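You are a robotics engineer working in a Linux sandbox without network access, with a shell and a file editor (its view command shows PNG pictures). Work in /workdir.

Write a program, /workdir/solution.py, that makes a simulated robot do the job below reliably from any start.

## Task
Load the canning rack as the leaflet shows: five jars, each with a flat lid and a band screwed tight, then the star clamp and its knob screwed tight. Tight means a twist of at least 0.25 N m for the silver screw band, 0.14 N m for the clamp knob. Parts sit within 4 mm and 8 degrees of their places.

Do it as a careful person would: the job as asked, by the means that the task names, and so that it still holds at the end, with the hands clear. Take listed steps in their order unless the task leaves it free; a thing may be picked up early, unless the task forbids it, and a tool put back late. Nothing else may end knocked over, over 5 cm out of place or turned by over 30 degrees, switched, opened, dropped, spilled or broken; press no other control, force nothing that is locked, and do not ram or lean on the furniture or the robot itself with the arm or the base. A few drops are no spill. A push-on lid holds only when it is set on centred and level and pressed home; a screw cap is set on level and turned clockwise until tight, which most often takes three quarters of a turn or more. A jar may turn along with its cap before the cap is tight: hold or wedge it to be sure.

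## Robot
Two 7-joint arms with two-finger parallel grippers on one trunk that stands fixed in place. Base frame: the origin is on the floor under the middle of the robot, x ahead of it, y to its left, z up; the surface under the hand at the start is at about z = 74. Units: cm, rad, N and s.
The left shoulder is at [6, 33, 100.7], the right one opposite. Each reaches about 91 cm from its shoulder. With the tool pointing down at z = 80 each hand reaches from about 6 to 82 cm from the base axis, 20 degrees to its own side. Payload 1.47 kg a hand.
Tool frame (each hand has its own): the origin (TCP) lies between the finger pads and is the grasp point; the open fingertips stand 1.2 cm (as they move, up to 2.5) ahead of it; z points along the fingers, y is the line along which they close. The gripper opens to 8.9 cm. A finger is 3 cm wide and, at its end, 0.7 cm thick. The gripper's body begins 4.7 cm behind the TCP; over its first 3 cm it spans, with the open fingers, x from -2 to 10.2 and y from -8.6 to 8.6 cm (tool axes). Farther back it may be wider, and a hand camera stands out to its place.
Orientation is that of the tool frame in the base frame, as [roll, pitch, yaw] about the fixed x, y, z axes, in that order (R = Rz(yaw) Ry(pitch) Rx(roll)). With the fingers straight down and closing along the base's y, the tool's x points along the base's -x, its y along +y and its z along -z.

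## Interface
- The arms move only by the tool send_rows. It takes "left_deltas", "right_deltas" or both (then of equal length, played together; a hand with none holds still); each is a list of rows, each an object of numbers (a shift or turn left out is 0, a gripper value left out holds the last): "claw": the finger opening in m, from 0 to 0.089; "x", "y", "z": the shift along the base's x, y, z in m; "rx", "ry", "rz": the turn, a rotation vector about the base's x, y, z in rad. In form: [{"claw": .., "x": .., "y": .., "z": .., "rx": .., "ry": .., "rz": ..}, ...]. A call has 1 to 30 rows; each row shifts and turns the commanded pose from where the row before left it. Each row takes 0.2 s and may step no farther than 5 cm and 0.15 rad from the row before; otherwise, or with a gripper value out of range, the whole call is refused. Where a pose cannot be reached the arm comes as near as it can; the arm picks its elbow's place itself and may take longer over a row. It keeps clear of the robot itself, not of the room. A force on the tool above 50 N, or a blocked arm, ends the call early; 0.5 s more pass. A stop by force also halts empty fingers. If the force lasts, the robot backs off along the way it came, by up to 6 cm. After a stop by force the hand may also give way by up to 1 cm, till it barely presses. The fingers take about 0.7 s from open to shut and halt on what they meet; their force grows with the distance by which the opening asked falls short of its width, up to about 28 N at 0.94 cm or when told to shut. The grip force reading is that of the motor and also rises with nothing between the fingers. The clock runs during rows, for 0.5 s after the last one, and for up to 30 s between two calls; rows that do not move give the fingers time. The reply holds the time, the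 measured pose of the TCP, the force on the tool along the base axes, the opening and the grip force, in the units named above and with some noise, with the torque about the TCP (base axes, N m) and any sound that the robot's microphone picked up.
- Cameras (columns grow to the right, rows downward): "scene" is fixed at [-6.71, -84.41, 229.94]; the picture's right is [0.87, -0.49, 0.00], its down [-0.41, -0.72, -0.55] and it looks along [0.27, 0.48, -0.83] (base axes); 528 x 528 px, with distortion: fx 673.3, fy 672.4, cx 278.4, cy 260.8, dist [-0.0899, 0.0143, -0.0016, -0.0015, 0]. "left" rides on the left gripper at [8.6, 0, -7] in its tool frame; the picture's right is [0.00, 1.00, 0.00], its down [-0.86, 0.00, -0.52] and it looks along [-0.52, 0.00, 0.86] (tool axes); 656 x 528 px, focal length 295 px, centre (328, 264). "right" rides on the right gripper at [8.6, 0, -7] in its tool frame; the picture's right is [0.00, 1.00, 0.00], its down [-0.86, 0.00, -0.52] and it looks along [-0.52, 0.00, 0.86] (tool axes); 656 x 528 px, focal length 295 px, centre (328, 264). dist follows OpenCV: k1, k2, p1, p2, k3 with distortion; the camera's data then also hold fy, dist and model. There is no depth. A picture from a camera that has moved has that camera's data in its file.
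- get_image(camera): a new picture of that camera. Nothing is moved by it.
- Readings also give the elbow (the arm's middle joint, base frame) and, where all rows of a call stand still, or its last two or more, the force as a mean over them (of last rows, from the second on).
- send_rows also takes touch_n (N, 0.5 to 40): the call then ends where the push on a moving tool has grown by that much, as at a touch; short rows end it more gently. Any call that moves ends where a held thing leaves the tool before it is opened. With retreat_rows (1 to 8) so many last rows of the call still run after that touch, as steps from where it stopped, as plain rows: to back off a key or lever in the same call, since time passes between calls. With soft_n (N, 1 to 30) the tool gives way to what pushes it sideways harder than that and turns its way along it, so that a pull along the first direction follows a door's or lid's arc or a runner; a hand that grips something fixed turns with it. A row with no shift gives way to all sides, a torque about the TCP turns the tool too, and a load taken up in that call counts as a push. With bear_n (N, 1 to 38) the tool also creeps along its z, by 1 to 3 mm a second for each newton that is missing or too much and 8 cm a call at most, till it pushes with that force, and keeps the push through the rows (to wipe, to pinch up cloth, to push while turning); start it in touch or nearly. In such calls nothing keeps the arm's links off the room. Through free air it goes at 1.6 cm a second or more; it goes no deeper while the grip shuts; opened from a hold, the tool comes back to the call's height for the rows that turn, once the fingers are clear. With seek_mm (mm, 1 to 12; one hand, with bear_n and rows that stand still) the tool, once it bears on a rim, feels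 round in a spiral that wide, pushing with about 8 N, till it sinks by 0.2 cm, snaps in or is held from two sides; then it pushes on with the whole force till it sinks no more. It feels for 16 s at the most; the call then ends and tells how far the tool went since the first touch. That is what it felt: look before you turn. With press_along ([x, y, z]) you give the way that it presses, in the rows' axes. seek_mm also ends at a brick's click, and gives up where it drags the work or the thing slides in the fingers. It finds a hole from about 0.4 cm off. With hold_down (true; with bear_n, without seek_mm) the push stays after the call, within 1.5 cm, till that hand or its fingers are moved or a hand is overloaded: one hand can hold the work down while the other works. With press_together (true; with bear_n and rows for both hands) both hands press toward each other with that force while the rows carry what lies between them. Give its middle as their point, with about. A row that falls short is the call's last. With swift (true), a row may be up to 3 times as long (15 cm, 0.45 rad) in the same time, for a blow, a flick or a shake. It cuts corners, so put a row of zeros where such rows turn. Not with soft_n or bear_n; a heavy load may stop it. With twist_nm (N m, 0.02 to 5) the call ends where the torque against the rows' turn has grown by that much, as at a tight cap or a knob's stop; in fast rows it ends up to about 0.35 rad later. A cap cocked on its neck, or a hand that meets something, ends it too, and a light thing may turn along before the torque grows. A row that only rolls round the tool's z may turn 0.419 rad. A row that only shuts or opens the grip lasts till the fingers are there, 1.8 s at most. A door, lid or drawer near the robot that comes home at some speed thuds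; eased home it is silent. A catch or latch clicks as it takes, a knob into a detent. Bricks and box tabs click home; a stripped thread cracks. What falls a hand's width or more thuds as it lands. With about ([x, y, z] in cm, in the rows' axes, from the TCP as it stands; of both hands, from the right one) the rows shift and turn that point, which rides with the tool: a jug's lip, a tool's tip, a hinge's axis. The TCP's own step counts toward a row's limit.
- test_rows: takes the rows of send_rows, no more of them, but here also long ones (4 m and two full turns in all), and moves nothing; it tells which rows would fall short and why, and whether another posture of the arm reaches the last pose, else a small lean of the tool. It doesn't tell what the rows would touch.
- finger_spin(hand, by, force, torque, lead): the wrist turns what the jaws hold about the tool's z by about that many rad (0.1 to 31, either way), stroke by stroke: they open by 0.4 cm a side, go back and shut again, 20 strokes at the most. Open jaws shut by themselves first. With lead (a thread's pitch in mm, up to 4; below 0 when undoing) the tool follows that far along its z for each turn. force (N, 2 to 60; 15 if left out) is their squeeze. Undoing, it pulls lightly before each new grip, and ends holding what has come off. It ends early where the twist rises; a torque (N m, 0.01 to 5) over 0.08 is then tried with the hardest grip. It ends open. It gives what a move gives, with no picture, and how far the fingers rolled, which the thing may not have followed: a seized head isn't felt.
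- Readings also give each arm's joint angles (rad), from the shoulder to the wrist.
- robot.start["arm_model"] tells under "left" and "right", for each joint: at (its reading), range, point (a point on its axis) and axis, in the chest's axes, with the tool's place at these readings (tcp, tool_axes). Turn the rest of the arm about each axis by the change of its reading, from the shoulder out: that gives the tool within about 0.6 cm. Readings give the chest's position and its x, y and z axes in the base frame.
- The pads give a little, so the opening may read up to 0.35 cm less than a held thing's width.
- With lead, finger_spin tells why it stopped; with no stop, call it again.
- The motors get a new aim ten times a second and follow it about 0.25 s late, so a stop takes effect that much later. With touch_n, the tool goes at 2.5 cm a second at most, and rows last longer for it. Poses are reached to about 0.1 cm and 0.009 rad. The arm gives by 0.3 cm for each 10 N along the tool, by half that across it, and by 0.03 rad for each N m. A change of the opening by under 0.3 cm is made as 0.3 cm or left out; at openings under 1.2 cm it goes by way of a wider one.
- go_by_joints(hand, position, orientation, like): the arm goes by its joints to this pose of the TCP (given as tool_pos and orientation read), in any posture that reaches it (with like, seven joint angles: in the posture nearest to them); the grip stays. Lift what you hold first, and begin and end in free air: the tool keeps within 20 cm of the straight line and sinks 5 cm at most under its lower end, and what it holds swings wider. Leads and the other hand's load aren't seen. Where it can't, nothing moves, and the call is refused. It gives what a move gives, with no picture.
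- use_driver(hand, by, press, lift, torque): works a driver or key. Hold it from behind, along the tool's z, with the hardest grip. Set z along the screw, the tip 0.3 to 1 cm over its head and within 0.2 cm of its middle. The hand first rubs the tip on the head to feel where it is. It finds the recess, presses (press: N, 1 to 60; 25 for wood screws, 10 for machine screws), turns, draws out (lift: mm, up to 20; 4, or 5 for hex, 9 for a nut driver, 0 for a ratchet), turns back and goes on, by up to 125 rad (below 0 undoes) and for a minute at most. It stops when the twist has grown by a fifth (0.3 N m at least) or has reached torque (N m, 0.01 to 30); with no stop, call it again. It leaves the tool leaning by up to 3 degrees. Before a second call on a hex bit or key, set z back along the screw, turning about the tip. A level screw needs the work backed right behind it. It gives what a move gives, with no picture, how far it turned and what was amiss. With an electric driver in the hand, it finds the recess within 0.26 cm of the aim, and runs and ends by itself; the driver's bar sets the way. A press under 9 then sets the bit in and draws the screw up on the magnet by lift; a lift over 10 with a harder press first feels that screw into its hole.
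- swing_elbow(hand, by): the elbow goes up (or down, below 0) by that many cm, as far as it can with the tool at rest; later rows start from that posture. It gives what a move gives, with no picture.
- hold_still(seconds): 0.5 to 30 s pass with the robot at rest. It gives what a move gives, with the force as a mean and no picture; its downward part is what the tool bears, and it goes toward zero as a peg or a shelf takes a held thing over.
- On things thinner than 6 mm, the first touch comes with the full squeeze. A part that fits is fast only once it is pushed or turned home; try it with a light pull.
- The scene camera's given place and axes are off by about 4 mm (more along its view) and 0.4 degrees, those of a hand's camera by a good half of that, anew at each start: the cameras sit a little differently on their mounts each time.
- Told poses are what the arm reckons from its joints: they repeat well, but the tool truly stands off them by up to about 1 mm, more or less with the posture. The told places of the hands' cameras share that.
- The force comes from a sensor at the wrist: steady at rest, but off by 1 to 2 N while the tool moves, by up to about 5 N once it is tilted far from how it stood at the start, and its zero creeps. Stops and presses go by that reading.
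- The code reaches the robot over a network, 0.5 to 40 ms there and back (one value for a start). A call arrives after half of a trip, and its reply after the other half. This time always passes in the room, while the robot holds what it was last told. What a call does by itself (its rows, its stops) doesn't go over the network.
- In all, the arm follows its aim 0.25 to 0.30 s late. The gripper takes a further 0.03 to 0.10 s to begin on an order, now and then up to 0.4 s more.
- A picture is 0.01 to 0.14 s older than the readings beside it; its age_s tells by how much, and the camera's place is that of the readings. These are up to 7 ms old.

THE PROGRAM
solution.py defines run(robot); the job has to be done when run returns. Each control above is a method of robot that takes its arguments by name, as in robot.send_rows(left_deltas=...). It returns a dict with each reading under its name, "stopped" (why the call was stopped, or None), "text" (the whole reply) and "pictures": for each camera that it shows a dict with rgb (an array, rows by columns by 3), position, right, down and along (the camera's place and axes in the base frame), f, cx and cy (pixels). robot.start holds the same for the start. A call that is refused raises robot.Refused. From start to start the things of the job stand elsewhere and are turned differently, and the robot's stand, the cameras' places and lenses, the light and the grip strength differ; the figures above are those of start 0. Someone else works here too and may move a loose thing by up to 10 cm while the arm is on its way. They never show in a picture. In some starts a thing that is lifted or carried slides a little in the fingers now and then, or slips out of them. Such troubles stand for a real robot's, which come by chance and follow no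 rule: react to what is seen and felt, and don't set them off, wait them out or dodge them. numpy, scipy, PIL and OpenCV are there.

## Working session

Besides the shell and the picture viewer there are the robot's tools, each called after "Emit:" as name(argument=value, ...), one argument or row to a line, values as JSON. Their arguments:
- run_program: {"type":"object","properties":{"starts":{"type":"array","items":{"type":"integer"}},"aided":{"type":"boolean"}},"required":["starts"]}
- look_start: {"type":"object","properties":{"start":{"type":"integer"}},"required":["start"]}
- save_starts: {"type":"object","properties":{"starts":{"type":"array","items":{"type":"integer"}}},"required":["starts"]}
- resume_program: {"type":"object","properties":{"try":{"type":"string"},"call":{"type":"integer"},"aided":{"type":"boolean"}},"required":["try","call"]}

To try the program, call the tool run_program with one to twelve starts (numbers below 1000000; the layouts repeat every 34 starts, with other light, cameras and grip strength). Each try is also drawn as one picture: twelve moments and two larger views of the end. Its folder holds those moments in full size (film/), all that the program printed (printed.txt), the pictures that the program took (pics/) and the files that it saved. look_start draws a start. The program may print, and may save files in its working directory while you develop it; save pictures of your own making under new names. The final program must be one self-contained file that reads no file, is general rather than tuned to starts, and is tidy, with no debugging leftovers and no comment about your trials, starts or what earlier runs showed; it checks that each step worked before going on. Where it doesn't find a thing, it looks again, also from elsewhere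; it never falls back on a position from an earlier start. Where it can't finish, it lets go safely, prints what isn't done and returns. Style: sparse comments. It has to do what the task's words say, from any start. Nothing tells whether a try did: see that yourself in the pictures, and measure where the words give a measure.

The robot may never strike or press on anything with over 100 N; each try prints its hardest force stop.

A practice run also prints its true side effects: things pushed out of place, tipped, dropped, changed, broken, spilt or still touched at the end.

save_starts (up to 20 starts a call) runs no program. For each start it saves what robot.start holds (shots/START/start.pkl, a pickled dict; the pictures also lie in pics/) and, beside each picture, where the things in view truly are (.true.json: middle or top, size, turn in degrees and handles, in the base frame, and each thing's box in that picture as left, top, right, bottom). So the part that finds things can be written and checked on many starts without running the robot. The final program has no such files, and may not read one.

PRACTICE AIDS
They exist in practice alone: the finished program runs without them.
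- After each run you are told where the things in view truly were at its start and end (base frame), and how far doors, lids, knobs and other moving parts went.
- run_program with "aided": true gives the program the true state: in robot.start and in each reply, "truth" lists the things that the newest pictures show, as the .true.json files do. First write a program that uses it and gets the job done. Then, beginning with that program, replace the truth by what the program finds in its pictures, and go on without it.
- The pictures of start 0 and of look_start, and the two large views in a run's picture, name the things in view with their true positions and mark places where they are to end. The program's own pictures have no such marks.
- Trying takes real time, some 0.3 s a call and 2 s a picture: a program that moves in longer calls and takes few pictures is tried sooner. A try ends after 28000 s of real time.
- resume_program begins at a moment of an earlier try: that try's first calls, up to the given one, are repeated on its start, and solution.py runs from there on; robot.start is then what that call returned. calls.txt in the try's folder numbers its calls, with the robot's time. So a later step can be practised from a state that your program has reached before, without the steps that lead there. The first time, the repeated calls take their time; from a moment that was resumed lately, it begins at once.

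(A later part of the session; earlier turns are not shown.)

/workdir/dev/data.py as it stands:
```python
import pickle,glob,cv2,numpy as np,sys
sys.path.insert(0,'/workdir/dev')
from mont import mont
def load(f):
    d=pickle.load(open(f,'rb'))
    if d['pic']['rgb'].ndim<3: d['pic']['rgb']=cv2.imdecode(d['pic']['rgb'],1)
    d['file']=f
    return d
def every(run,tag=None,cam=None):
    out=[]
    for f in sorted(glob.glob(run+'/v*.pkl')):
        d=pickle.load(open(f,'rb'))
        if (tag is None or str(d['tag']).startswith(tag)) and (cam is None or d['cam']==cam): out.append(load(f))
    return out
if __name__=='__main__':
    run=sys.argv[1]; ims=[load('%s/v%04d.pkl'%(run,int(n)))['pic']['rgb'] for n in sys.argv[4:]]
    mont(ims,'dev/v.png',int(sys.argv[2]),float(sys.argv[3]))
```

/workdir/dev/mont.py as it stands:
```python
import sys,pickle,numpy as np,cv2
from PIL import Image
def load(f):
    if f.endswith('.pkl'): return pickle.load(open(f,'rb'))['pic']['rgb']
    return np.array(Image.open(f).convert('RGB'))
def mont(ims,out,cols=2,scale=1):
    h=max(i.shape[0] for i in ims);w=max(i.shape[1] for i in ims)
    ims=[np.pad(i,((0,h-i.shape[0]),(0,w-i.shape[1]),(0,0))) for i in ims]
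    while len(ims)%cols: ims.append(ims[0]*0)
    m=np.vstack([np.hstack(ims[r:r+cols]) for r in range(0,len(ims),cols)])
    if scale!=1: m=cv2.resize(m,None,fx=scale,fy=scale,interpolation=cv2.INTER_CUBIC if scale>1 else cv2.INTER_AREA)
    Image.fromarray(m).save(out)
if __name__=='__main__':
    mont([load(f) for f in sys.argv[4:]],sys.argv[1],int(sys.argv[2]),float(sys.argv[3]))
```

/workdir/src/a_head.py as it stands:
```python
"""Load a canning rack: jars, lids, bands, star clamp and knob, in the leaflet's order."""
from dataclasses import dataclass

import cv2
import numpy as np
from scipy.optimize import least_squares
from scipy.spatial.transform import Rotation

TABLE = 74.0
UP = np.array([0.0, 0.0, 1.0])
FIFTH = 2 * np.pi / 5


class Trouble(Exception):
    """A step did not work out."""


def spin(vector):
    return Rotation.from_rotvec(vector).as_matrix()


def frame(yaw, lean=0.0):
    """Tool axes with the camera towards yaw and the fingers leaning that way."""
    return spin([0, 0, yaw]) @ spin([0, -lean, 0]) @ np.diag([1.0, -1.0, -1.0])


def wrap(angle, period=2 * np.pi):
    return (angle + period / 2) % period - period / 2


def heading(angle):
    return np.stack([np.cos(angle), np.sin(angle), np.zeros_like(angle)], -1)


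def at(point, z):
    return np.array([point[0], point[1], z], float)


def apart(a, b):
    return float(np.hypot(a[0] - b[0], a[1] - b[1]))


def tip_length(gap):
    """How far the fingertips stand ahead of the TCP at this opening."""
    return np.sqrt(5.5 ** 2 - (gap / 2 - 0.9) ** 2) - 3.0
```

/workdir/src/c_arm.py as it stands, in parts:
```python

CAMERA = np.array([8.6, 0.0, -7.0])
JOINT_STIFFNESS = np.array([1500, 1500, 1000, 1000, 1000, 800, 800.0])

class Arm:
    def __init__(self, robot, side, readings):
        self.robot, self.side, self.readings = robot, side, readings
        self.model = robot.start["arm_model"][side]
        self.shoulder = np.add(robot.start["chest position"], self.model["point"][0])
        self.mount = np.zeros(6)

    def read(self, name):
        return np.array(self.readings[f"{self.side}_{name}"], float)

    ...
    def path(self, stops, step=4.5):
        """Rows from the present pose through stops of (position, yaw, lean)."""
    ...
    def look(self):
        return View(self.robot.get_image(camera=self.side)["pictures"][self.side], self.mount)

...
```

View /workdir/dev/v.png

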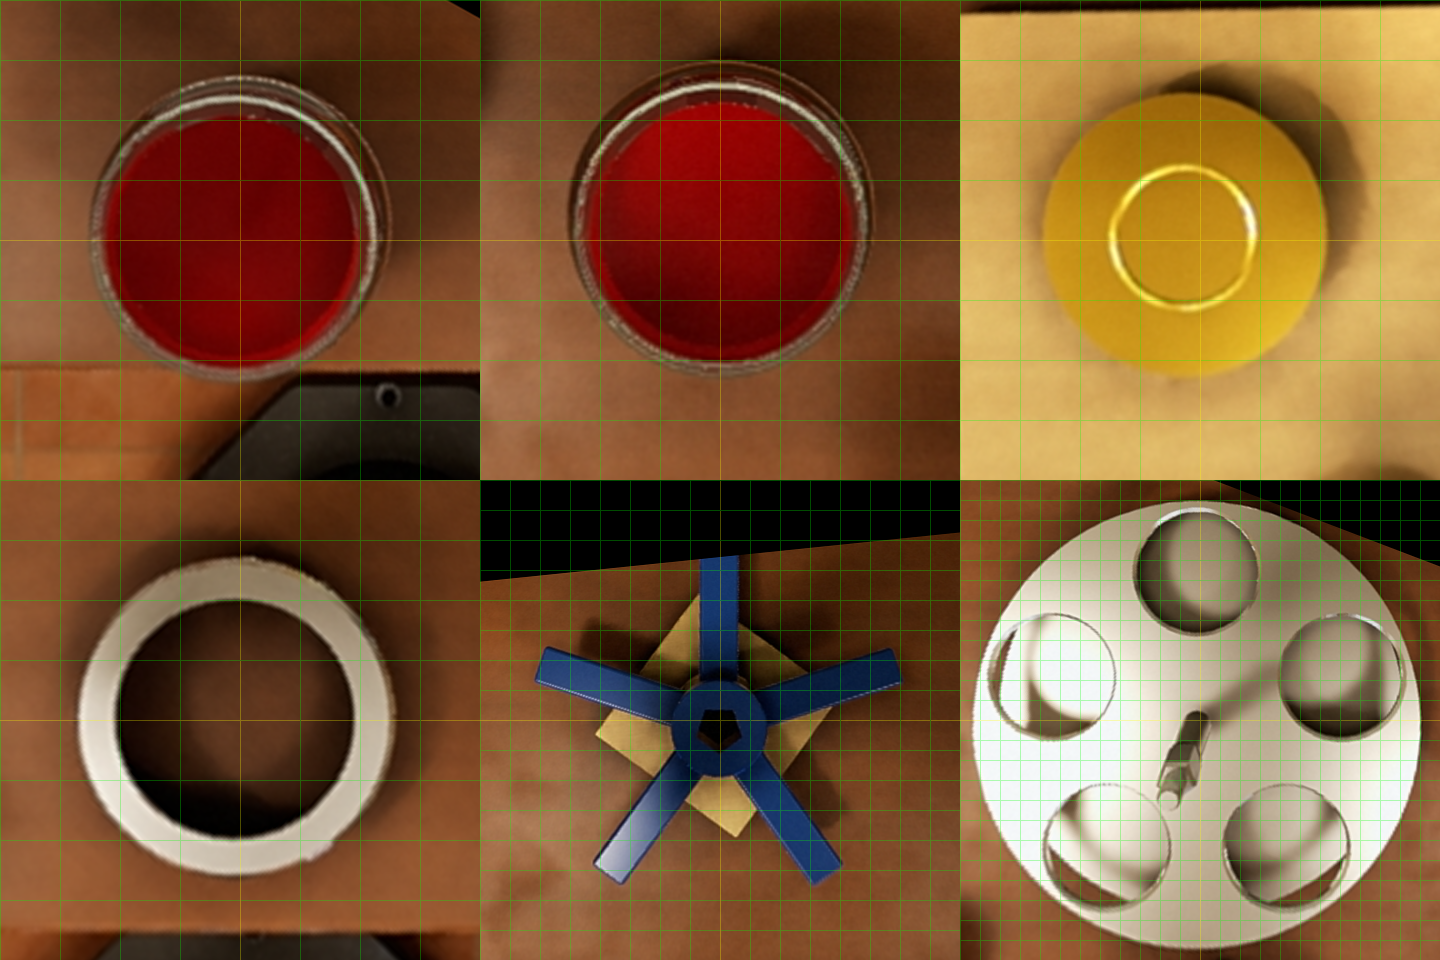

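```bash
cd /workdir && cat > src/b_view.py <<'E'


def ramp(value, low, high):
    return np.clip((value - low) / (high - low), 0, 1)


def ring(radius, z=0.0, centre=(0, 0, 0), count=72):
    """An outline: rows of point and outward normal."""
    out = heading(np.linspace(0, 2 * np.pi, count, endpoint=False))
    return np.hstack([np.add(centre, z * UP) + radius * out, out])


def edge(start, end, count):
    normal = np.cross(np.subtract(end, start), UP)
    return np.hstack([np.linspace(start, end, count), np.tile(normal / np.linalg.norm(normal), (count, 1))])


def fivefold(*outlines):
    one = np.vstack(outlines).reshape(-1, 3)
    return np.vstack([(one @ spin(k * FIFTH * UP).T).reshape(-1, 6) for k in range(5)])


class View:
    """A hand camera's picture, with the hand itself masked out."""

    def __init__(self, picture, mount, gap):
        self.picture = picture
        self.rgb = cv2.GaussianBlur(picture["rgb"].astype(np.float32), (0, 0), 0.7) + 6
        self.free = np.ones(self.rgb.shape[:2], np.float32)
        self.layers = {}
        self.remount(np.zeros(6))
        tool = self.axes @ CAMERA_AXES.T
        tip = tip_length(gap)
        for side in (-1, 1):
            finger = [(x, side * (gap / 2 + y), z) for x in (-1.8, 1.8)
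                      for y, z in ((-0.25, tip + 0.3), (1.1, tip + 0.3), (2.0, tip - 3.3), (4.6, tip - 5.6), (-0.25, -4.5))]
            corners = self.project(self.eye + (finger - CAMERA) @ tool.T)
            cv2.fillConvexPoly(self.free, cv2.convexHull(corners.astype(np.int32)), 0)
        self.free[int(picture["cy"] + 0.68 * picture["f"]):] = 0
        self.remount(mount)

    def remount(self, mount):
        told = np.column_stack([self.picture[k] for k in ("right", "down", "along")])
        self.eye = self.picture["position"] + told @ mount[:3]
        self.axes = told @ spin(mount[3:])

    def project(self, points):
        local = (points - self.eye) @ self.axes
        depth = np.maximum(local[..., 2:], 1e-3)
        return local[..., :2] / depth * self.picture["f"] + [self.picture["cx"], self.picture["cy"]]

    def layer(self, name):
        """A colour class (0 to 1) or an edge feature for each pixel."""
        if name not in self.layers:
            r, g, b = np.moveaxis(self.rgb, 2, 0)
            self.layers[name] = {
                "red": lambda: ramp(g / r, 0.36, 0.2) * ramp(r, 40, 90),
                "metal": lambda: ramp(b / r, 0.42, 0.6) * ramp(b / r, 1.4, 1.2) * ramp(g, 45, 85),
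                "gold": lambda: ramp(b / g, 0.4, 0.27) * ramp(g / r, 0.56, 0.66),
                "blue": lambda: ramp(b / r, 1.25, 1.8) * ramp(b, 25, 40),
                "black": lambda: ramp(r, 70, 45) * ramp(b / r, 1.5, 1.25) * ramp(g / r, 0.5, 0.7),
                "glare": lambda: ramp(np.minimum(g, b), 150, 220),
                "light": lambda: np.sqrt(g),
                "shade": lambda: -np.sqrt(r),
                "yellowness": lambda: (g - 2 * b) / np.sqrt(g),
                "blueness": lambda: (b - r) / np.sqrt(b + r),
                "colour": lambda: np.sqrt(self.rgb),
            }[name]()
        return self.layers[name]

    def sample(self, name, points):
        """Values of a layer at a table of points, and which of them are in sight."""
        pixels = self.project(points).astype(np.float32)
        values, seen = (cv2.remap(image, pixels, None, cv2.INTER_LINEAR) for image in (self.layer(name), self.free))
        return values, seen > 0.99


@dataclass
class Fit:
    pos: np.ndarray
    yaw: float
    support: float
    edges: np.ndarray


def fit(view, layer, outline, pos, yaw=0.0, reach=0.6, swing=0.0):
    """Slide (and turn by up to swing) a level outline onto the picture's edges."""
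    pos, pitch = np.array(pos, float), 0.02
    for last in (False, True):
        arms, normals = (outline.reshape(-1, 2, 3) @ spin(yaw * UP).T).swapaxes(0, 1)
        slopes = np.column_stack([normals[:, :2], np.cross(arms, normals)[:, 2]])
        span = int((1.5 * reach + swing * abs(slopes[:, 2]).max() + 0.3) / pitch)
        offsets = np.arange(-span, span + 1) * pitch
        values, seen = view.sample(layer, (pos + arms)[:, None] + offsets[:, None] * normals[:, None])
        pixel = np.linalg.norm(pos - view.eye) / view.picture["f"]
        rise = gaussian_filter1d(values, 0.7 * pixel / pitch, axis=1, order=1) * pixel / pitch
        strength = np.linalg.norm(rise, axis=2) if rise.ndim == 3 else np.maximum(-rise, 0)
        strength *= minimum_filter1d(seen, int(5 * pixel / pitch) + 1, axis=1)

        steps = np.arange(-reach, reach + 1e-6, min(0.07, reach / 3))
        turns = np.linspace(-swing, swing, 2 * int(np.ceil(swing / 0.012)) + 1)
        tries = np.stack(np.meshgrid(steps, steps, turns), -1).reshape(-1, 3)
        rays = np.arange(len(outline))
        votes = np.sqrt(strength)[rays, np.rint(tries @ slopes.T / pitch).astype(int) + span]
        change = tries[votes.sum(1).argmax()]

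        window = int(2.2 * pixel / pitch)
        near = np.rint(slopes @ change / pitch).astype(int)[:, None] + span + np.arange(-window, window + 1)
        near = np.clip(near, 1, 2 * span - 1)
        best = strength[rays[:, None], near].argmax(1)
        before, peak, after = (strength[rays, near[rays, best] + k] for k in (-1, 0, 1))
        found = offsets[near[rays, best]] + pitch * (after - before) / np.maximum(4 * peak - 2 * (before + after), 1e-6)
        good = (best > 0) & (best < 2 * window) & (peak > 0.12) & (peak >= np.maximum(before, after))
        if good.sum() < 12:
            return Fit(pos, yaw, 0.0, outline[:0])
        # A common offset of all edges is allowed for, as blur and glare widen things.
        terms = np.column_stack([slopes * [1, 1, swing > 0], np.ones(len(rays))])
        change = np.append(change, 0.0)
        for _ in range(6):
            weights = good * np.minimum(peak, 1) / (1 + ((found - terms @ change) / (0.6 * pixel)) ** 2)
            change = np.linalg.solve((terms.T * weights) @ terms + np.diag([0.01, 0.01, 0.01, 1]), (terms.T * weights) @ found)
        good &= abs(found - terms @ change) < pixel
        edges = view.project(pos + arms + found[:, None] * normals)[good]
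        pos, yaw = pos + [*change[:2], 0], yaw + change[2]
        reach, swing = 0.09, min(swing, 0.012)
    return Fit(pos, yaw, good.mean(), edges)


def calibrate(views, edges, centre, radius):
    """The camera's offset on its mount, from several views of one level circle."""
    def errors(guess):
        out = [guess[:3] / 0.25, guess[3:6] / 0.005, [guess[8] / 0.05]]
        for view, pixels in zip(views, edges):
            view.remount(guess[:6])
            lens = view.picture
            rays = np.column_stack([(pixels - [lens["cx"], lens["cy"]]) / lens["f"], np.ones(len(pixels))]) @ view.axes.T
            hits = view.eye + rays * (centre[2] - view.eye[2]) / rays[:, 2:]
            out.append((np.linalg.norm(hits[:, :2] - guess[6:8], axis=1) - radius - guess[8]) / 0.1)
        return np.concatenate(out)

    result = least_squares(errors, [0] * 6 + [*centre[:2], 0], x_scale=[1] * 3 + [0.03] * 3 + [1] * 3)
    return result.x[:6], result.x[6:], 0.1 * np.sqrt(np.mean(result.fun[7:] ** 2))
E
python - <<'E'
import re
s=open('/workdir/src/a_head.py').read()
s=s.replace("from scipy.optimize","from scipy.ndimage import gaussian_filter1d, minimum_filter1d\nfrom scipy.optimize")
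s=s.replace("FIFTH = 2 * np.pi / 5\n","FIFTH = 2 * np.pi / 5\nCAMERA = np.array([8.6, 0.0, -7.0])\nCAMERA_AXES = np.array([[0, -0.857, -0.515], [1, 0, 0], [0, -0.515, 0.857]])\n")
open('/workdir/src/a_head.py','w').write(s)
s=open('/workdir/src/c_arm.py').read()
s=s.replace("CAMERA = np.array([8.6, 0.0, -7.0])\n","").replace('[self.side], self.mount)','[self.side], self.mount, self.gap)')
open('/workdir/src/c_arm.py','w').write(s)
E
cat > dev/lib.py <<'E'
import sys; sys.path.insert(0,'/workdir/dev')
from data import *; from geo import top,side,plane
for f in ('a_head','b_view','c_arm'): exec(open('/workdir/src/%s.py'%f).read())
np.set_printoptions(precision=3,suppress=True,linewidth=200)
def mk(d,mount=np.zeros(6)): return View(d['pic'],mount,d['last'][d['cam']+'_finger_gap'])
def tr(d,n): return [t for t in d['truth'] if n in t['name']]
def near(d,n,p=None):
    p=d['pic']['position'] if p is None else p
    return min(tr(d,n),key=lambda t:apart(t['centre'],p))
E
cat > dev/t.py <<'E'
from lib import *
M={}
for run in (3,42):
  for cam in ('left','right'):
    D=every('runs/018_start%d'%run,'cal',cam); b=at(near(D[1],'band')['centre'],75.5)
    d=D[0]; R=Rotation.from_euler('xyz',d['last'][cam+'_orientation']).as_matrix(); print((R.T@mk(d).axes).ravel(), R.T@(d['pic']['position']-d['last'][cam+'_tool_pos']),d['pic']['f'],d['pic']['cx'],d['pic']['cy'])
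    V=[mk(d) for d in D]; F=[fit(v,'shade',ring(2.0),b,reach=0.8) for v in V]
    print(run,cam,b); print(np.array([[*(f.pos-b)[:2],f.support] for f in F]).T)
    m,c,rms=calibrate(V,[f.edges for f in F],b,2.0); print('mount',m[:3],np.degrees(m[3:]),c,rms)
    F=[fit(v,'shade',ring(2.0),b,reach=0.8) for v in V]; print(np.array([[*(f.pos[:2]-c[:2]),f.support] for f in F]).T)
    M[run,cam]=m
pickle.dump(M,open('dev/mounts.pkl','wb'))
v=V[0]; mont([(v.rgb*(0.5+0.5*v.free[...,None])+60*(1-v.free[...,None])).clip(0,255).astype('u1')],'dev/v.png',1,1)
E
python dev/t.py
```

```text
[-0.001 -0.856 -0.518  1.    -0.001 -0.001  0.001 -0.518  0.856] [ 8.556 -0.027 -7.05 ] 295.3 328.0 264.0
3 left [48.1 -7.8 75.5]
[[ 0.182  0.026  0.     0.004  0.187  0.123  0.043]
 [ 0.046  0.083 -0.07  -0.081  0.09  -0.021  0.016]
 [ 1.     1.     1.     1.     1.     1.     1.   ]]
mount [ 0.05  -0.002 -0.232] [ 0.065 -0.032 -0.166] [48.188 -7.802 -0.01 ] 0.015362904308028861
[[ 0.001 -0.002  0.001  0.001  0.009 -0.004 -0.002]
 [-0.012 -0.004 -0.005  0.006  0.013 -0.002  0.002]
 [ 1.     1.     1.     1.     1.     1.     1.   ]]
[-0.    -0.855 -0.518  1.    -0.001  0.    -0.001 -0.518  0.855] [ 8.53  -0.075 -6.966] 295.3 328.0 264.0
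3 right [ 54.9 -31.1  75.5]
[[ 0.179  0.175 -0.056 -0.038  0.178  0.177 -0.053]
 [ 0.009  0.233  0.199  0.202  0.039 -0.182  0.395]
 [ 1.     1.     1.     1.     1.     1.     1.   ]]
mount [ 0.134  0.243 -0.308] [ 0.043 -0.065  0.021] [ 54.971 -30.986  -0.022] 0.01945400044969177
[[-0.007  0.007 -0.005  0.003 -0.    -0.002  0.   ]
 [-0.005  0.002 -0.007  0.003  0.016 -0.006 -0.   ]
 [ 1.     1.     1.     1.     1.     1.     1.   ]]
[ 0.001 -0.856 -0.517  1.     0.001 -0.     0.001 -0.517  0.856] [ 8.519  0.015 -7.033] 295.3 328.0 264.0
42 left [46.4 -0.9 75.5]
[[-0.05   0.16   0.067  0.071 -0.053  0.032 -0.04 ]
 [-0.147 -0.1    0.118  0.16  -0.199 -0.176  0.111]
 [ 1.     1.     1.     1.     1.     1.     0.986]]
mount [0.008 0.019 0.211] [-0.161  0.263 -0.343] [46.41  -0.925 -0.005] 0.015064563462609948
[[ 0.004  0.012 -0.001  0.002  0.006 -0.009 -0.013]
 [ 0.015 -0.012  0.001  0.006  0.004 -0.012 -0.005]
 [ 1.     1.     1.     1.     1.     1.     1.   ]]
[ 0.    -0.856 -0.518  1.     0.     0.001 -0.001 -0.518  0.856] [ 8.611 -0.085 -6.983] 295.3 328.0 264.0
42 right [ 49.5 -14.4  75.5]
[[ 0.345  0.284 -0.123 -0.2    0.391  0.352 -0.155]
 [-0.198  0.213  0.164  0.122 -0.247 -0.275  0.2  ]
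 [ 1.     1.     1.     1.     1.     1.     1.   ]]
mount [0.068 0.198 0.052] [-0.172  0.206  0.195] [ 49.607 -14.43   -0.026] 0.022688233142611848
[[ 0.006 -0.002  0.011 -0.007 -0.006 -0.003 -0.001]
 [ 0.017  0.007  0.023 -0.029 -0.018 -0.005  0.005]
 [ 1.     1.     1.     1.     1.     1.     1.   ]]
```

```bash
cd /workdir && sed -i 's/0\.857/0.856/g; s/0\.515/0.517/g' src/a_head.py && cat > dev/t.py <<'E'
from lib import *
M=pickle.load(open('dev/mounts.pkl','rb'))
ims=[]
for run in (3,42):
  R='runs/018_start%d'%run
  for d in every(R,'lid'):
    v=mk(d,M[run,d['cam']]); b=at(near(d,'lid')['centre'],76.3)
    print('lid',[ (f.pos[:2]-b[:2],round(f.support,2)) for f in [fit(v,l,ring(2.4),b) for l in('yellowness','colour')]])
  for d in every(R,'rack')+every(R,'survey'):
    if not tr(d,'rack'): continue
    v=mk(d,M[run,d['cam']]); t=near(d,'rack'); b=at(t['centre'],76.5); y=np.radians(t['yaw']+90)
    o=np.vstack([ring(11,count=150),fivefold(ring(3.1,centre=(7.5,0,0),count=36))])
    print(d['tag'],d['cam'],[ (f.pos[:2]-b[:2],round(np.degrees(f.yaw-y),2),round(f.support,2)) for f in [fit(v,'colour',o,b,y,.6,.05),fit(v,'colour',o[:150],b,y),fit(v,'colour',o[150:],b,y,.6,.05)]])
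  for d in every(R,'jar'):
    v=mk(d,M[run,d['cam']]); b=at(near(d,'jar')['centre'],81.2)
    print('jar',[ (f.pos[:2]-b[:2],round(f.support,2)) for f in [fit(v,l,ring(r),b) for l,r in(('light',2.38),('red',2.1),('colour',2.4))]])
    p=dict(d['pic']); p['position']=v.eye; p['right'],p['down'],p['along']=v.axes.T
    a=np.linspace(0,2*np.pi,360); r=np.arange(1.5,3.2,.01)
    q=v.project(b+r[None,:,None]*heading(a)[:,None]).astype('f4')
    im=cv2.remap(d['pic']['rgb'],q,None,cv2.INTER_CUBIC); im[::6,::50]=(0,255,0); ims.append(im)
mont(ims,'dev/v.png',6,1.5)
E
python dev/t.py; python dev/data.py runs/018_start3 1 1 4 >/dev/null; python dev/t.py >/dev/null; python - <<'E'
import pickle,sys
sys.path.insert(0,'/workdir/dev')
from mont import *
import glob
for f in sorted(glob.glob('/workdir/runs/00[457]_start0/*.pkl')): print(f,end=' ')
E
```

```text
lid [(array([0.034, 0.098]), np.float64(0.78)), (array([0.037, 0.095]), np.float64(1.0))]
lid [(array([0.049, 0.123]), np.float64(0.78)), (array([0.058, 0.101]), np.float64(1.0))]
lid [(array([0.065, 0.116]), np.float64(0.81)), (array([0.07 , 0.109]), np.float64(1.0))]
rack left [(array([0.082, 0.019]), np.float64(0.12), np.float64(0.39)), (array([ 0.121, -0.036]), np.float64(0.0), np.float64(0.34)), (array([-0.061,  0.067]), np.float64(0.27), np.float64(0.68))]
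rack left [(array([0.08 , 0.057]), np.float64(-0.32), np.float64(0.39)), (array([ 0.164, -0.057]), np.float64(0.0), np.float64(0.38)), (array([-0.004, -0.012]), np.float64(-0.02), np.float64(0.72))]
rack right [(array([0.119, 0.155]), np.float64(-0.27), np.float64(0.34)), (array([0.223, 0.101]), np.float64(0.0), np.float64(0.33)), (array([-0.003,  0.036]), np.float64(0.06), np.float64(0.72))]
rack right [(array([0.047, 0.336]), np.float64(0.68), np.float64(0.34)), (array([0.336, 0.194]), np.float64(0.0), np.float64(0.38)), (array([0.046, 0.054]), np.float64(0.12), np.float64(0.64))]
survey left [(array([ 0.172, -0.268]), np.float64(0.54), np.float64(0.12)), (array([ 0.186, -0.319]), np.float64(0.0), np.float64(0.18)), (array([ 0.278, -0.206]), np.float64(1.38), np.float64(0.07))]
survey left [(array([-0.002, -0.315]), np.float64(-0.27), np.float64(0.38)), (array([ 0.058, -0.642]), np.float64(0.0), np.float64(0.47)), (array([ 0.042, -0.294]), np.float64(-0.0), np.float64(0.43))]
survey left [(array([0.099, 0.055]), np.float64(-0.01), np.float64(0.54)), (array([ 0.107, -0.028]), np.float64(0.0), np.float64(0.58)), (array([0.028, 0.01 ]), np.float64(-0.11), np.float64(0.77))]
survey left [(array([ 0.063, -0.003]), np.float64(-0.23), np.float64(0.38)), (array([ 0.314, -0.047]), np.float64(0.0), np.float64(0.46)), (array([0.101, 0.035]), np.float64(0.13), np.float64(0.39))]
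survey right [(array([-0.007,  0.43 ]), np.float64(0.73), np.float64(0.21)), (array([0.1  , 0.537]), np.float64(0.0), np.float64(0.25)), (array([0.155, 0.115]), np.float64(-1.89), np.float64(0.17))]
survey right [(array([-0.1  ,  0.405]), np.float64(0.29), np.float64(0.41)), (array([-0.11 ,  0.783]), np.float64(0.0), np.float64(0.63)), (array([-0.094,  0.382]), np.float64(0.26), np.float64(0.47))]
jar [(array([0.11, 0.03]), np.float64(0.81)), (array([0.058, 0.051]), np.float64(0.88)), (array([0.108, 0.036]), np.float64(0.56))]
jar [(array([0.068, 0.   ]), np.float64(0.81)), (array([ 0.012, -0.004]), np.float64(0.83)), (array([0.226, 0.168]), np.float64(0.62))]
jar [(array([0.035, 0.07 ]), np.float64(0.89)), (array([-0.013,  0.062]), np.float64(0.88)), (array([0.164, 0.288]), np.float64(0.64))]
lid [(array([ 0.03 , -0.059]), np.float64(0.82)), (array([ 0.031, -0.068]), np.float64(1.0))]
lid [(array([ 0.113, -0.076]), np.float64(0.85)), (array([ 0.113, -0.074]), np.float64(0.99))]
lid [(array([ 0.106, -0.051]), np.float64(0.85)), (array([ 0.108, -0.051]), np.float64(0.99))]
rack left [(array([-0.003,  0.017]), np.float64(0.06), np.float64(0.39)), (array([-0.356, -0.261]), np.float64(0.0), np.float64(0.35)), (array([-0.114,  0.014]), np.float64(0.1), np.float64(0.69))]
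rack left [(array([-0.059,  0.015]), np.float64(0.03), np.float64(0.42)), (array([ 0.082, -0.197]), np.float64(0.0), np.float64(0.39)), (array([-0.106, -0.075]), np.float64(0.11), np.float64(0.73))]
rack right [(array([0.068, 0.052]), np.float64(-0.03), np.float64(0.38)), (array([-0.23 ,  0.157]), np.float64(0.0), np.float64(0.36)), (array([ 0.019, -0.11 ]), np.float64(0.16), np.float64(0.68))]
rack right [(array([-0.016,  0.139]), np.float64(0.26), np.float64(0.37)), (array([0.25 , 0.162]), np.float64(0.0), np.float64(0.41)), (array([ 0.042, -0.106]), np.float64(0.11), np.float64(0.66))]
survey left [(array([-0.025, -0.292]), np.float64(-0.0), np.float64(0.03)), (array([ 0.082, -0.236]), np.float64(0.0), np.float64(0.07)), (array([0., 0.]), np.float64(0.0), 0.0)]
survey left [(array([-0.136, -0.319]), np.float64(0.46), np.float64(0.32)), (array([-0.073, -0.608]), np.float64(0.0), np.float64(0.41)), (array([-0.603, -0.164]), np.float64(-3.01), np.float64(0.22))]
survey left [(array([-0.139,  0.065]), np.float64(0.24), np.float64(0.53)), (array([-0.1  , -0.071]), np.float64(0.0), np.float64(0.55)), (array([-0.122, -0.006]), np.float64(0.1), np.float64(0.79))]
survey left [(array([-0.088, -0.086]), np.float64(-0.26), np.float64(0.34)), (array([ 0.105, -0.107]), np.float64(0.0), np.float64(0.37)), (array([-0.051, -0.01 ]), np.float64(0.29), np.float64(0.31))]
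survey right [(array([0.106, 0.113]), np.float64(0.07), np.float64(0.19)), (array([0.113, 0.225]), np.float64(0.0), np.float64(0.22)), (array([0.144, 0.091]), np.float64(-0.16), np.float64(0.18))]
survey right [(array([-0.074,  0.337]), np.float64(0.05), np.float64(0.42)), (array([-0.028,  0.552]), np.float64(0.0), np.float64(0.69)), (array([-0.037,  0.302]), np.float64(-0.27), np.float64(0.58))]
jar [(array([ 0.006, -0.041]), np.float64(0.83)), (array([-0.057, -0.041]), np.float64(0.79)), (array([ 0.007, -0.04 ]), np.float64(0.51))]
jar [(array([ 0.056, -0.046]), np.float64(0.74)), (array([-0.011, -0.053]), np.float64(0.86)), (array([0.232, 0.098]), np.float64(0.6))]
jar [(array([0.036, 0.023]), np.float64(0.69)), (array([-0.018,  0.02 ]), np.float64(0.83)), (array([0.028, 0.023]), np.float64(0.71))]
/workdir/runs/004_start0/band1.pkl /workdir/runs/004_start0/jar1.pkl /workdir/runs/004_start0/knob1.pkl /workdir/runs/004_start0/leaf1.pkl /workdir/runs/004_start0/leaf2.pkl /workdir/runs/004_start0/leaf3.pkl /workdir/runs/004_start0/lid1.pkl /workdir/runs/004_start0/rack1.pkl /workdir/runs/004_start0/star1.pkl /workdir/runs/005_start0/band.pkl /workdir/runs/005_start0/band_top.pkl /workdir/runs/005_start0/jar.pkl /workdir/runs/005_start0/knob.pkl /workdir/runs/005_start0/lid.pkl /workdir/runs/005_start0/post.pkl /workdir/runs/005_start0/post_top.pkl /workdir/runs/005_start0/star.pkl /workdir/runs/005_start0/star_top.pkl /workdir/runs/007_start0/band_down.pkl /workdir/runs/007_start0/band_held.pkl /workdir/runs/007_start0/band_over.pkl /workdir/runs/007_start0/hand_back.pkl /workdir/runs/007_start0/hand_back56.pkl /workdir/runs/007_start0/hand_side.pkl /workdir/runs/007_start0/jar_held.pkl /workdir/runs/007_start0/jar_in.pkl /workdir/runs/007_start0/jar_over.pkl /workdir/runs/007_start0/lid_down.pkl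 /workdir/runs/007_start0/lid_held.pkl /workdir/runs/007_start0/lid_on.pkl /workdir/runs/007_start0/lid_over.pkl 
```

View /workdir/dev/v.png

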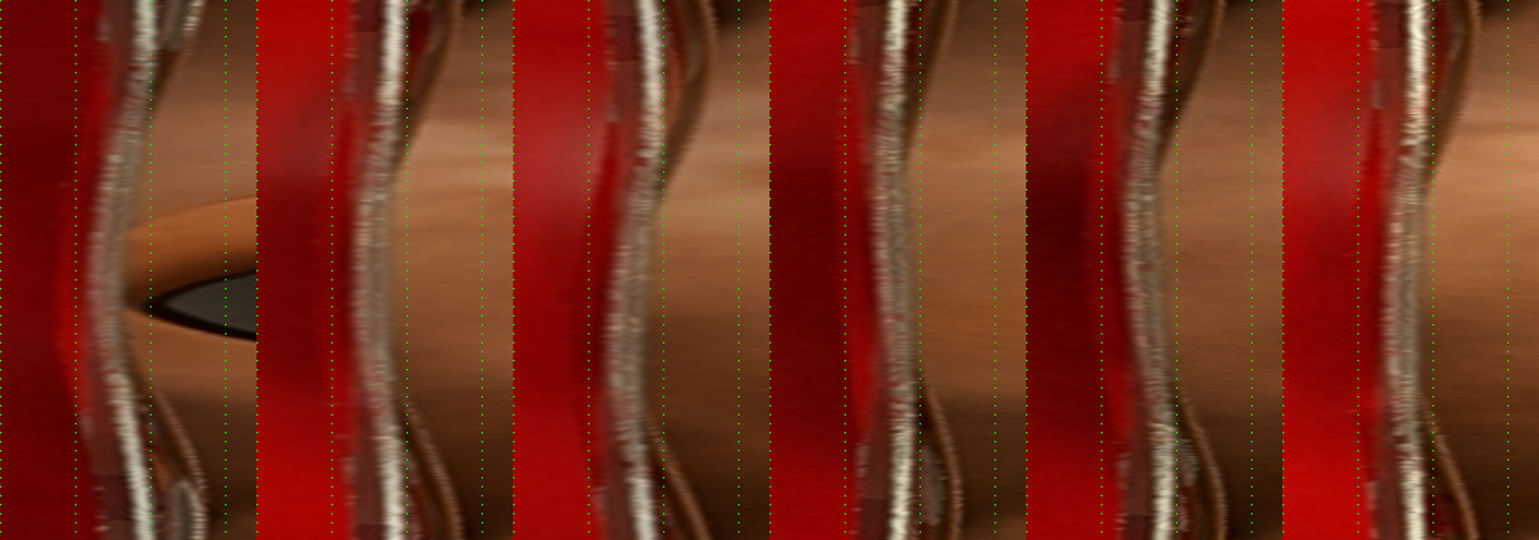

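```bash
cd /workdir && sed -i 's/"shade": lambda: -np.sqrt(r)/"shade": lambda: -np.sqrt(b)/' src/b_view.py && cat > dev/t.py <<'E'
from lib import *
M=pickle.load(open('dev/mounts.pkl','rb'))
def hits(v,px,z):
    L=v.picture; rays=np.column_stack([(px-[L['cx'],L['cy']])/L['f'],np.ones(len(px))])@v.axes.T
    return v.eye+rays*(z-v.eye[2])/rays[:,2:]
for run in (3,42):
  R='runs/018_start%d'%run
  D=every(R,'rack')+[load(R+'/v0008.pkl')]; V=[mk(d,M[run,d['cam']]) for d in D]
  t=near(D[0],'rack'); y=np.radians(t['yaw']+90)
  for z in (76.5,76.6,76.7,76.8,76.9):
    b=at(t['centre'],z); out=[]
    for v in V:
      f=max((fit(v,'colour',ring(r,count=120),b) for r in (11,11.1,11.2,10.9)),key=lambda f:f.support)
      out.append([*(f.pos-b)[:2],np.linalg.norm(hits(v,f.edges,z)-f.pos,axis=1).mean(),f.support])
    out=np.array(out); print(run,z,'rim',out.T.ravel())
    out=[]
    for v in V:
      f=fit(v,'colour',fivefold(ring(3.1,centre=(7.5,0,0),count=36)),b,y,.6,.05)
      H=hits(v,f.edges,z); C=f.pos+7.5*heading(f.yaw+np.arange(5)*FIFTH); k=np.linalg.norm(H[:,None]-C,axis=2).argmin(1)
      n=(H-C[k]); r=np.linalg.norm(n,axis=1); u=heading(f.yaw+k*FIFTH)
      s=np.linalg.lstsq(np.column_stack([np.ones(len(r)),(n*u).sum(1)/r]),r,rcond=None)[0]
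      out.append([*(f.pos-b)[:2],s[0],7.5+s[1],f.support])
    out=np.array(out); print(run,z,'hol',out.T.ravel())
  for d in every(R,'jar'):
    v=mk(d,M[run,d['cam']]); b=at(near(d,'jar')['centre'],81.15); f=fit(v,'shade',ring(2.24),b)
    print('jar',f.pos-b,f.support,np.linalg.norm(hits(v,f.edges,81.15)-f.pos,axis=1).mean())
  for d in every(R,'lid'):
    v=mk(d,M[run,d['cam']]); b=at(near(d,'lid')['centre'],76.25); f=fit(v,'colour',ring(2.4),b)
    print('lid',f.pos-b,f.support,np.linalg.norm(hits(v,f.edges,76.25)-f.pos,axis=1).mean())
E
python dev/t.py
cat > dev/t2.py <<'E'
from lib import *
ims=[]
for n in ('004_start0/knob1','005_start0/knob','005_start0/post','005_start0/star','004_start0/leaf1','004_start0/leaf3'):
    d=pickle.load(open('runs/%s.pkl'%n,'rb')); ims.append(d['pic']['rgb']); print(n,d['pic']['position'],d['pic']['along'])
mont(ims,'dev/v.png',3,.8)
E
python dev/t2.py
```

```text
3 76.5 rim [-0.175 -0.107 -0.108  0.046 -0.034  0.116 -0.147 -0.017  0.034 -0.045 11.293 11.285 11.302 11.305 11.22   0.967  0.958  0.767  0.825  1.   ]
3 76.5 hol [-0.061 -0.004 -0.003  0.046  0.028  0.067 -0.012  0.036  0.054  0.01   3.072  3.055  3.067  3.075  3.072  7.516  7.529  7.506  7.502  7.486  0.678  0.717  0.717  0.639  0.767]
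3 76.6 rim [-0.146 -0.087 -0.1    0.05  -0.022  0.107 -0.124 -0.009  0.028 -0.031 11.246 11.237 11.26  11.262 11.19   1.     1.     1.     1.     1.   ]
3 76.6 hol [-0.048  0.006 -0.007  0.04   0.029  0.053  0.011  0.04   0.036  0.027  3.067  3.043  3.067  3.06   3.078  7.499  7.506  7.488  7.487  7.484  0.633  0.711  0.639  0.622  0.778]
3 76.7 rim [-0.117 -0.066 -0.083  0.051 -0.009  0.095 -0.101  0.003  0.027 -0.018 11.197 11.188 11.213 11.215 11.16   1.     1.     1.     1.     1.   ]
3 76.7 hol [-0.051  0.    -0.038 -0.013  0.037  0.04   0.079  0.119  0.05   0.046  3.068  3.036  3.068  3.061  3.075  7.493  7.51   7.508  7.494  7.477  0.622  0.617  0.539  0.572  0.789]
3 76.8 rim [-0.087 -0.044 -0.066  0.052  0.003  0.084 -0.077  0.014  0.027 -0.005 11.148 11.139 11.165 11.169 11.129  1.     1.     1.     1.     1.   ]
3 76.8 hol [-0.048  0.004 -0.039 -0.06   0.044  0.042  0.109  0.189  0.114  0.058  3.071  3.032  3.069  3.069  3.081  7.492  7.513  7.509  7.499  7.481  0.6    0.683  0.539  0.528  0.8  ]
3 76.9 rim [-0.057 -0.023 -0.049  0.054  0.016  0.073 -0.054  0.026  0.026  0.009 11.099 11.09  11.118 11.122 11.099  1.     1.     1.     1.     1.   ]
3 76.9 hol [-0.044  0.068 -0.015 -0.067  0.058  0.048  0.107  0.192  0.113  0.076  3.083  3.056  3.029  3.057  3.089  7.494  7.511  7.523  7.487  7.501  0.528  0.606  0.6    0.522  0.822]
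jar [0.159 0.009 0.   ] 0.9722222222222222 2.2455100467759164
jar [0.113 0.005 0.   ] 0.9305555555555556 2.2429385089162026
jar [0.083 0.092 0.   ] 0.9444444444444444 2.2448914954692016
lid [0.029 0.092 0.   ] 1.0 2.4174201561815116
lid [0.05 0.1  0.  ] 1.0 2.4205298684656853
lid [0.063 0.108 0.   ] 1.0 2.418407006203489
42 76.5 rim [-0.263 -0.228 -0.07   0.049 -0.156  0.082 -0.188 -0.166 -0.112 -0.118 11.291 11.284 11.293 11.275 11.21   0.692  0.8    0.792  1.     0.992]
42 76.5 hol [-0.114 -0.106  0.019  0.042 -0.122  0.014 -0.075 -0.11  -0.106 -0.006  3.08   3.056  3.058  3.056  3.046  7.524  7.529  7.512  7.503  7.52   0.694  0.733  0.683  0.656  0.789]
42 76.6 rim [-0.241 -0.217 -0.059  0.05  -0.151  0.081 -0.174 -0.159 -0.118 -0.096 11.249 11.241 11.248 11.228 11.179  0.975  1.     1.     1.     1.   ]
42 76.6 hol [-0.094 -0.091  0.036  0.054 -0.134  0.004 -0.049 -0.087 -0.106  0.016  3.061  3.044  3.039  3.033  3.042  7.51   7.509  7.503  7.496  7.51   0.756  0.728  0.7    0.683  0.756]
42 76.7 rim [-0.211 -0.194 -0.043  0.052 -0.145  0.07  -0.151 -0.148 -0.123 -0.075 11.199 11.192 11.2   11.181 11.148  0.975  1.     1.     1.     1.   ]
42 76.7 hol [-0.07  -0.078  0.057 -0.076 -0.143 -0.004 -0.042 -0.042 -0.02   0.039  3.048  3.042  3.034  3.091  3.037  7.486  7.489  7.496  7.508  7.512  0.706  0.678  0.644  0.533  0.772]
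42 76.8 rim [-0.182 -0.17  -0.026  0.054 -0.138  0.058 -0.128 -0.136 -0.129 -0.054 11.149 11.143 11.152 11.133 11.118  0.992  1.     1.     1.     1.   ]
42 76.8 hol [-0.165 -0.133  0.009 -0.06  -0.153  0.023  0.066  0.003 -0.017  0.06   3.117  3.044  3.032  3.077  3.035  7.479  7.525  7.501  7.504  7.521  0.494  0.594  0.544  0.539  0.817]
42 76.9 rim [-0.152 -0.147 -0.009  0.057 -0.132  0.046 -0.105 -0.124 -0.134 -0.033 11.1   11.093 11.104 11.086 11.087  0.983  1.     1.     1.     1.   ]
42 76.9 hol [-0.183 -0.001  0.126 -0.077 -0.159  0.04  -0.002 -0.002 -0.1    0.079  3.121  3.084  3.06   3.069  3.031  7.501  7.519  7.494  7.498  7.517  0.533  0.572  0.578  0.478  0.844]
jar [ 0.047 -0.05   0.   ] 0.9861111111111112 2.2527562508512893
jar [ 0.094 -0.045  0.   ] 0.9861111111111112 2.2556042737401216
jar [0.076 0.037 0.   ] 0.8888888888888888 2.256982726868878
lid [ 0.024 -0.071  0.   ] 1.0 2.409692465245779
lid [ 0.106 -0.076  0.   ] 1.0 2.408690037019993
lid [ 0.1   -0.051  0.   ] 0.9861111111111112 2.407700771929873
004_start0/knob1 [27.39 25.91 95.02] [ 0.518  0.006 -0.856]
005_start0/knob [24.06 27.03 91.97] [ 0.909  0.001 -0.416]
005_start0/post [42.97  8.03 87.22] [ 0.962 -0.002 -0.273]
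005_start0/star [59.92 36.96 80.38] [ 0.961  0.005 -0.277]
004_start0/leaf1 [ 49.08  11.95 105.1 ] [ 0.861 -0.001 -0.509]
004_start0/leaf3 [ 53.74   2.02 104.07] [ 0.749  0.004 -0.663]
```

View /workdir/dev/v.png

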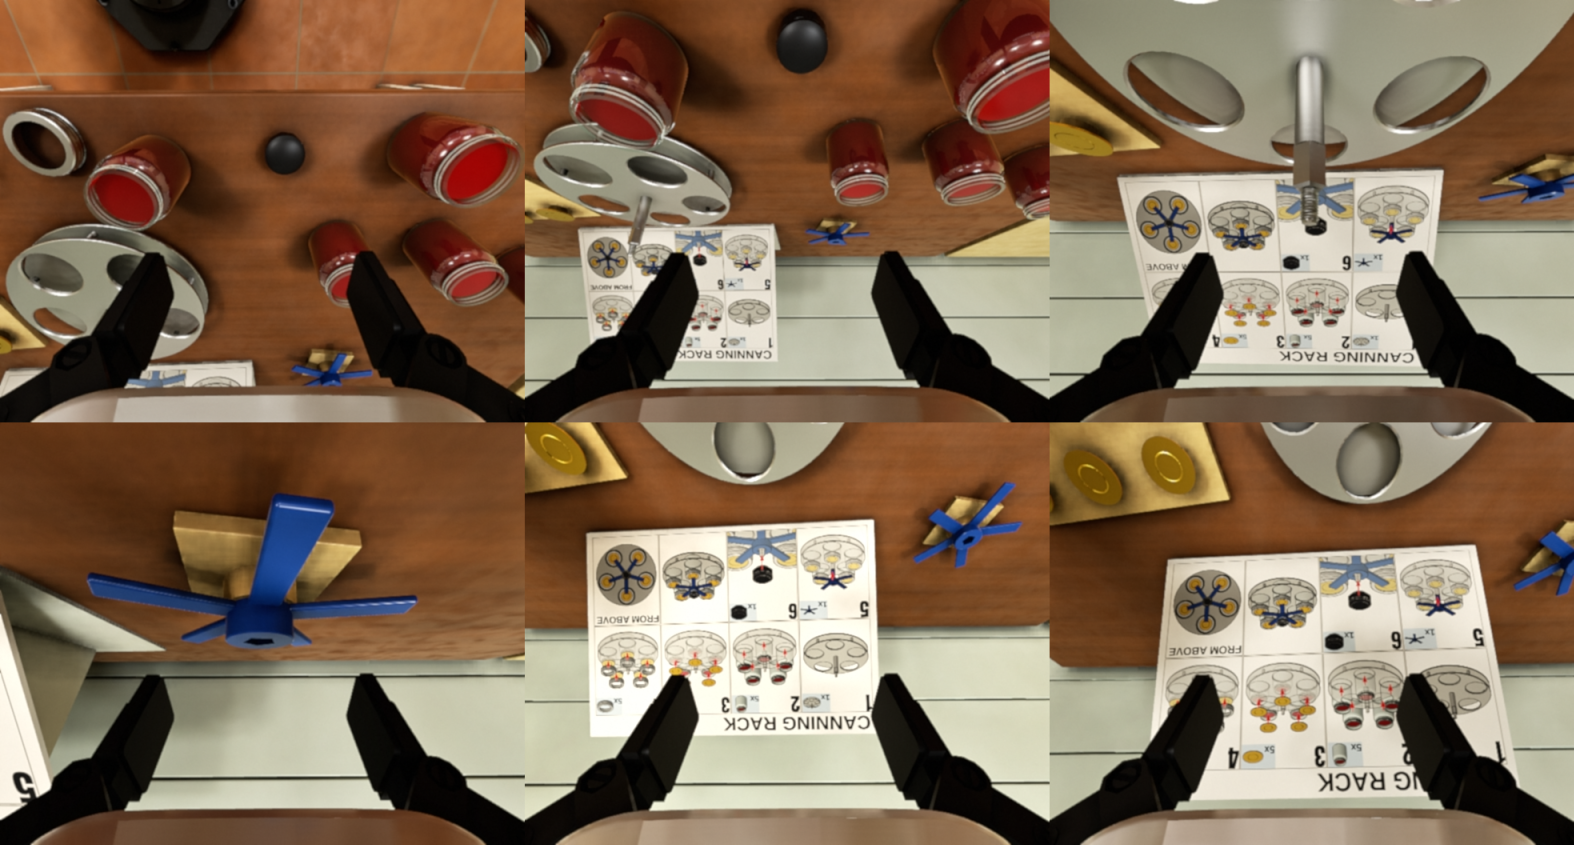

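```bash
cd /workdir && cat > dev/t2.py <<'E'
from lib import *
P={n:pickle.load(open('runs/%s.pkl'%n,'rb'))['pic'] for n in ('004_start0/knob1','005_start0/knob','004_start0/leaf1','004_start0/leaf3')}
def ray(p,u,v): d=np.array(p['along'])+np.array(p['right'])*(u-328)/p['f']+np.array(p['down'])*(v-264)/p['f']; return np.array(p['position']),d/np.linalg.norm(d)
p=P['004_start0/leaf1']
B=[]
for u,v in ((587,533),(874,519)):
    o,d=ray(p,(u-525)/.8,(v-422)/.8); B.append(o+d*(74.2-o[2])/d[2])
print(B)
o,d=ray(p,(590-525)/.8,(737-422)/.8); e=(B[1]-B[0]); e/=np.linalg.norm(e)
t=((B[0]-o)@e)/(d@e); T=o+t*d; print(T,T-B[0])
k1,k2=P['004_start0/knob1'],P['005_start0/knob']
def tri(a,b):
    A=sum(np.eye(3)-np.outer(d,d) for o,d in(a,b)); return np.linalg.solve(A,sum((np.eye(3)-np.outer(d,d))@o for o,d in(a,b)))
c=tri(ray(k1,285/.8,154/.8),ray(k2,(802-525)/.8,44/.8)); print(c)
from PIL import Image
mont([top(k1,[c[0],c[1],76],4,60,1),side(k2,[c[0],c[1],76],4,4,60,1)],'dev/v.png',2,1)
E
python dev/t2.py
```

```text
[array([ 71.882, -18.098,  74.2  ]), array([69.576, 24.147, 74.2  ])]
[ 87.007 -17.272 100.542] [15.125  0.826 26.342]
[33.546 27.947 75.595]
```

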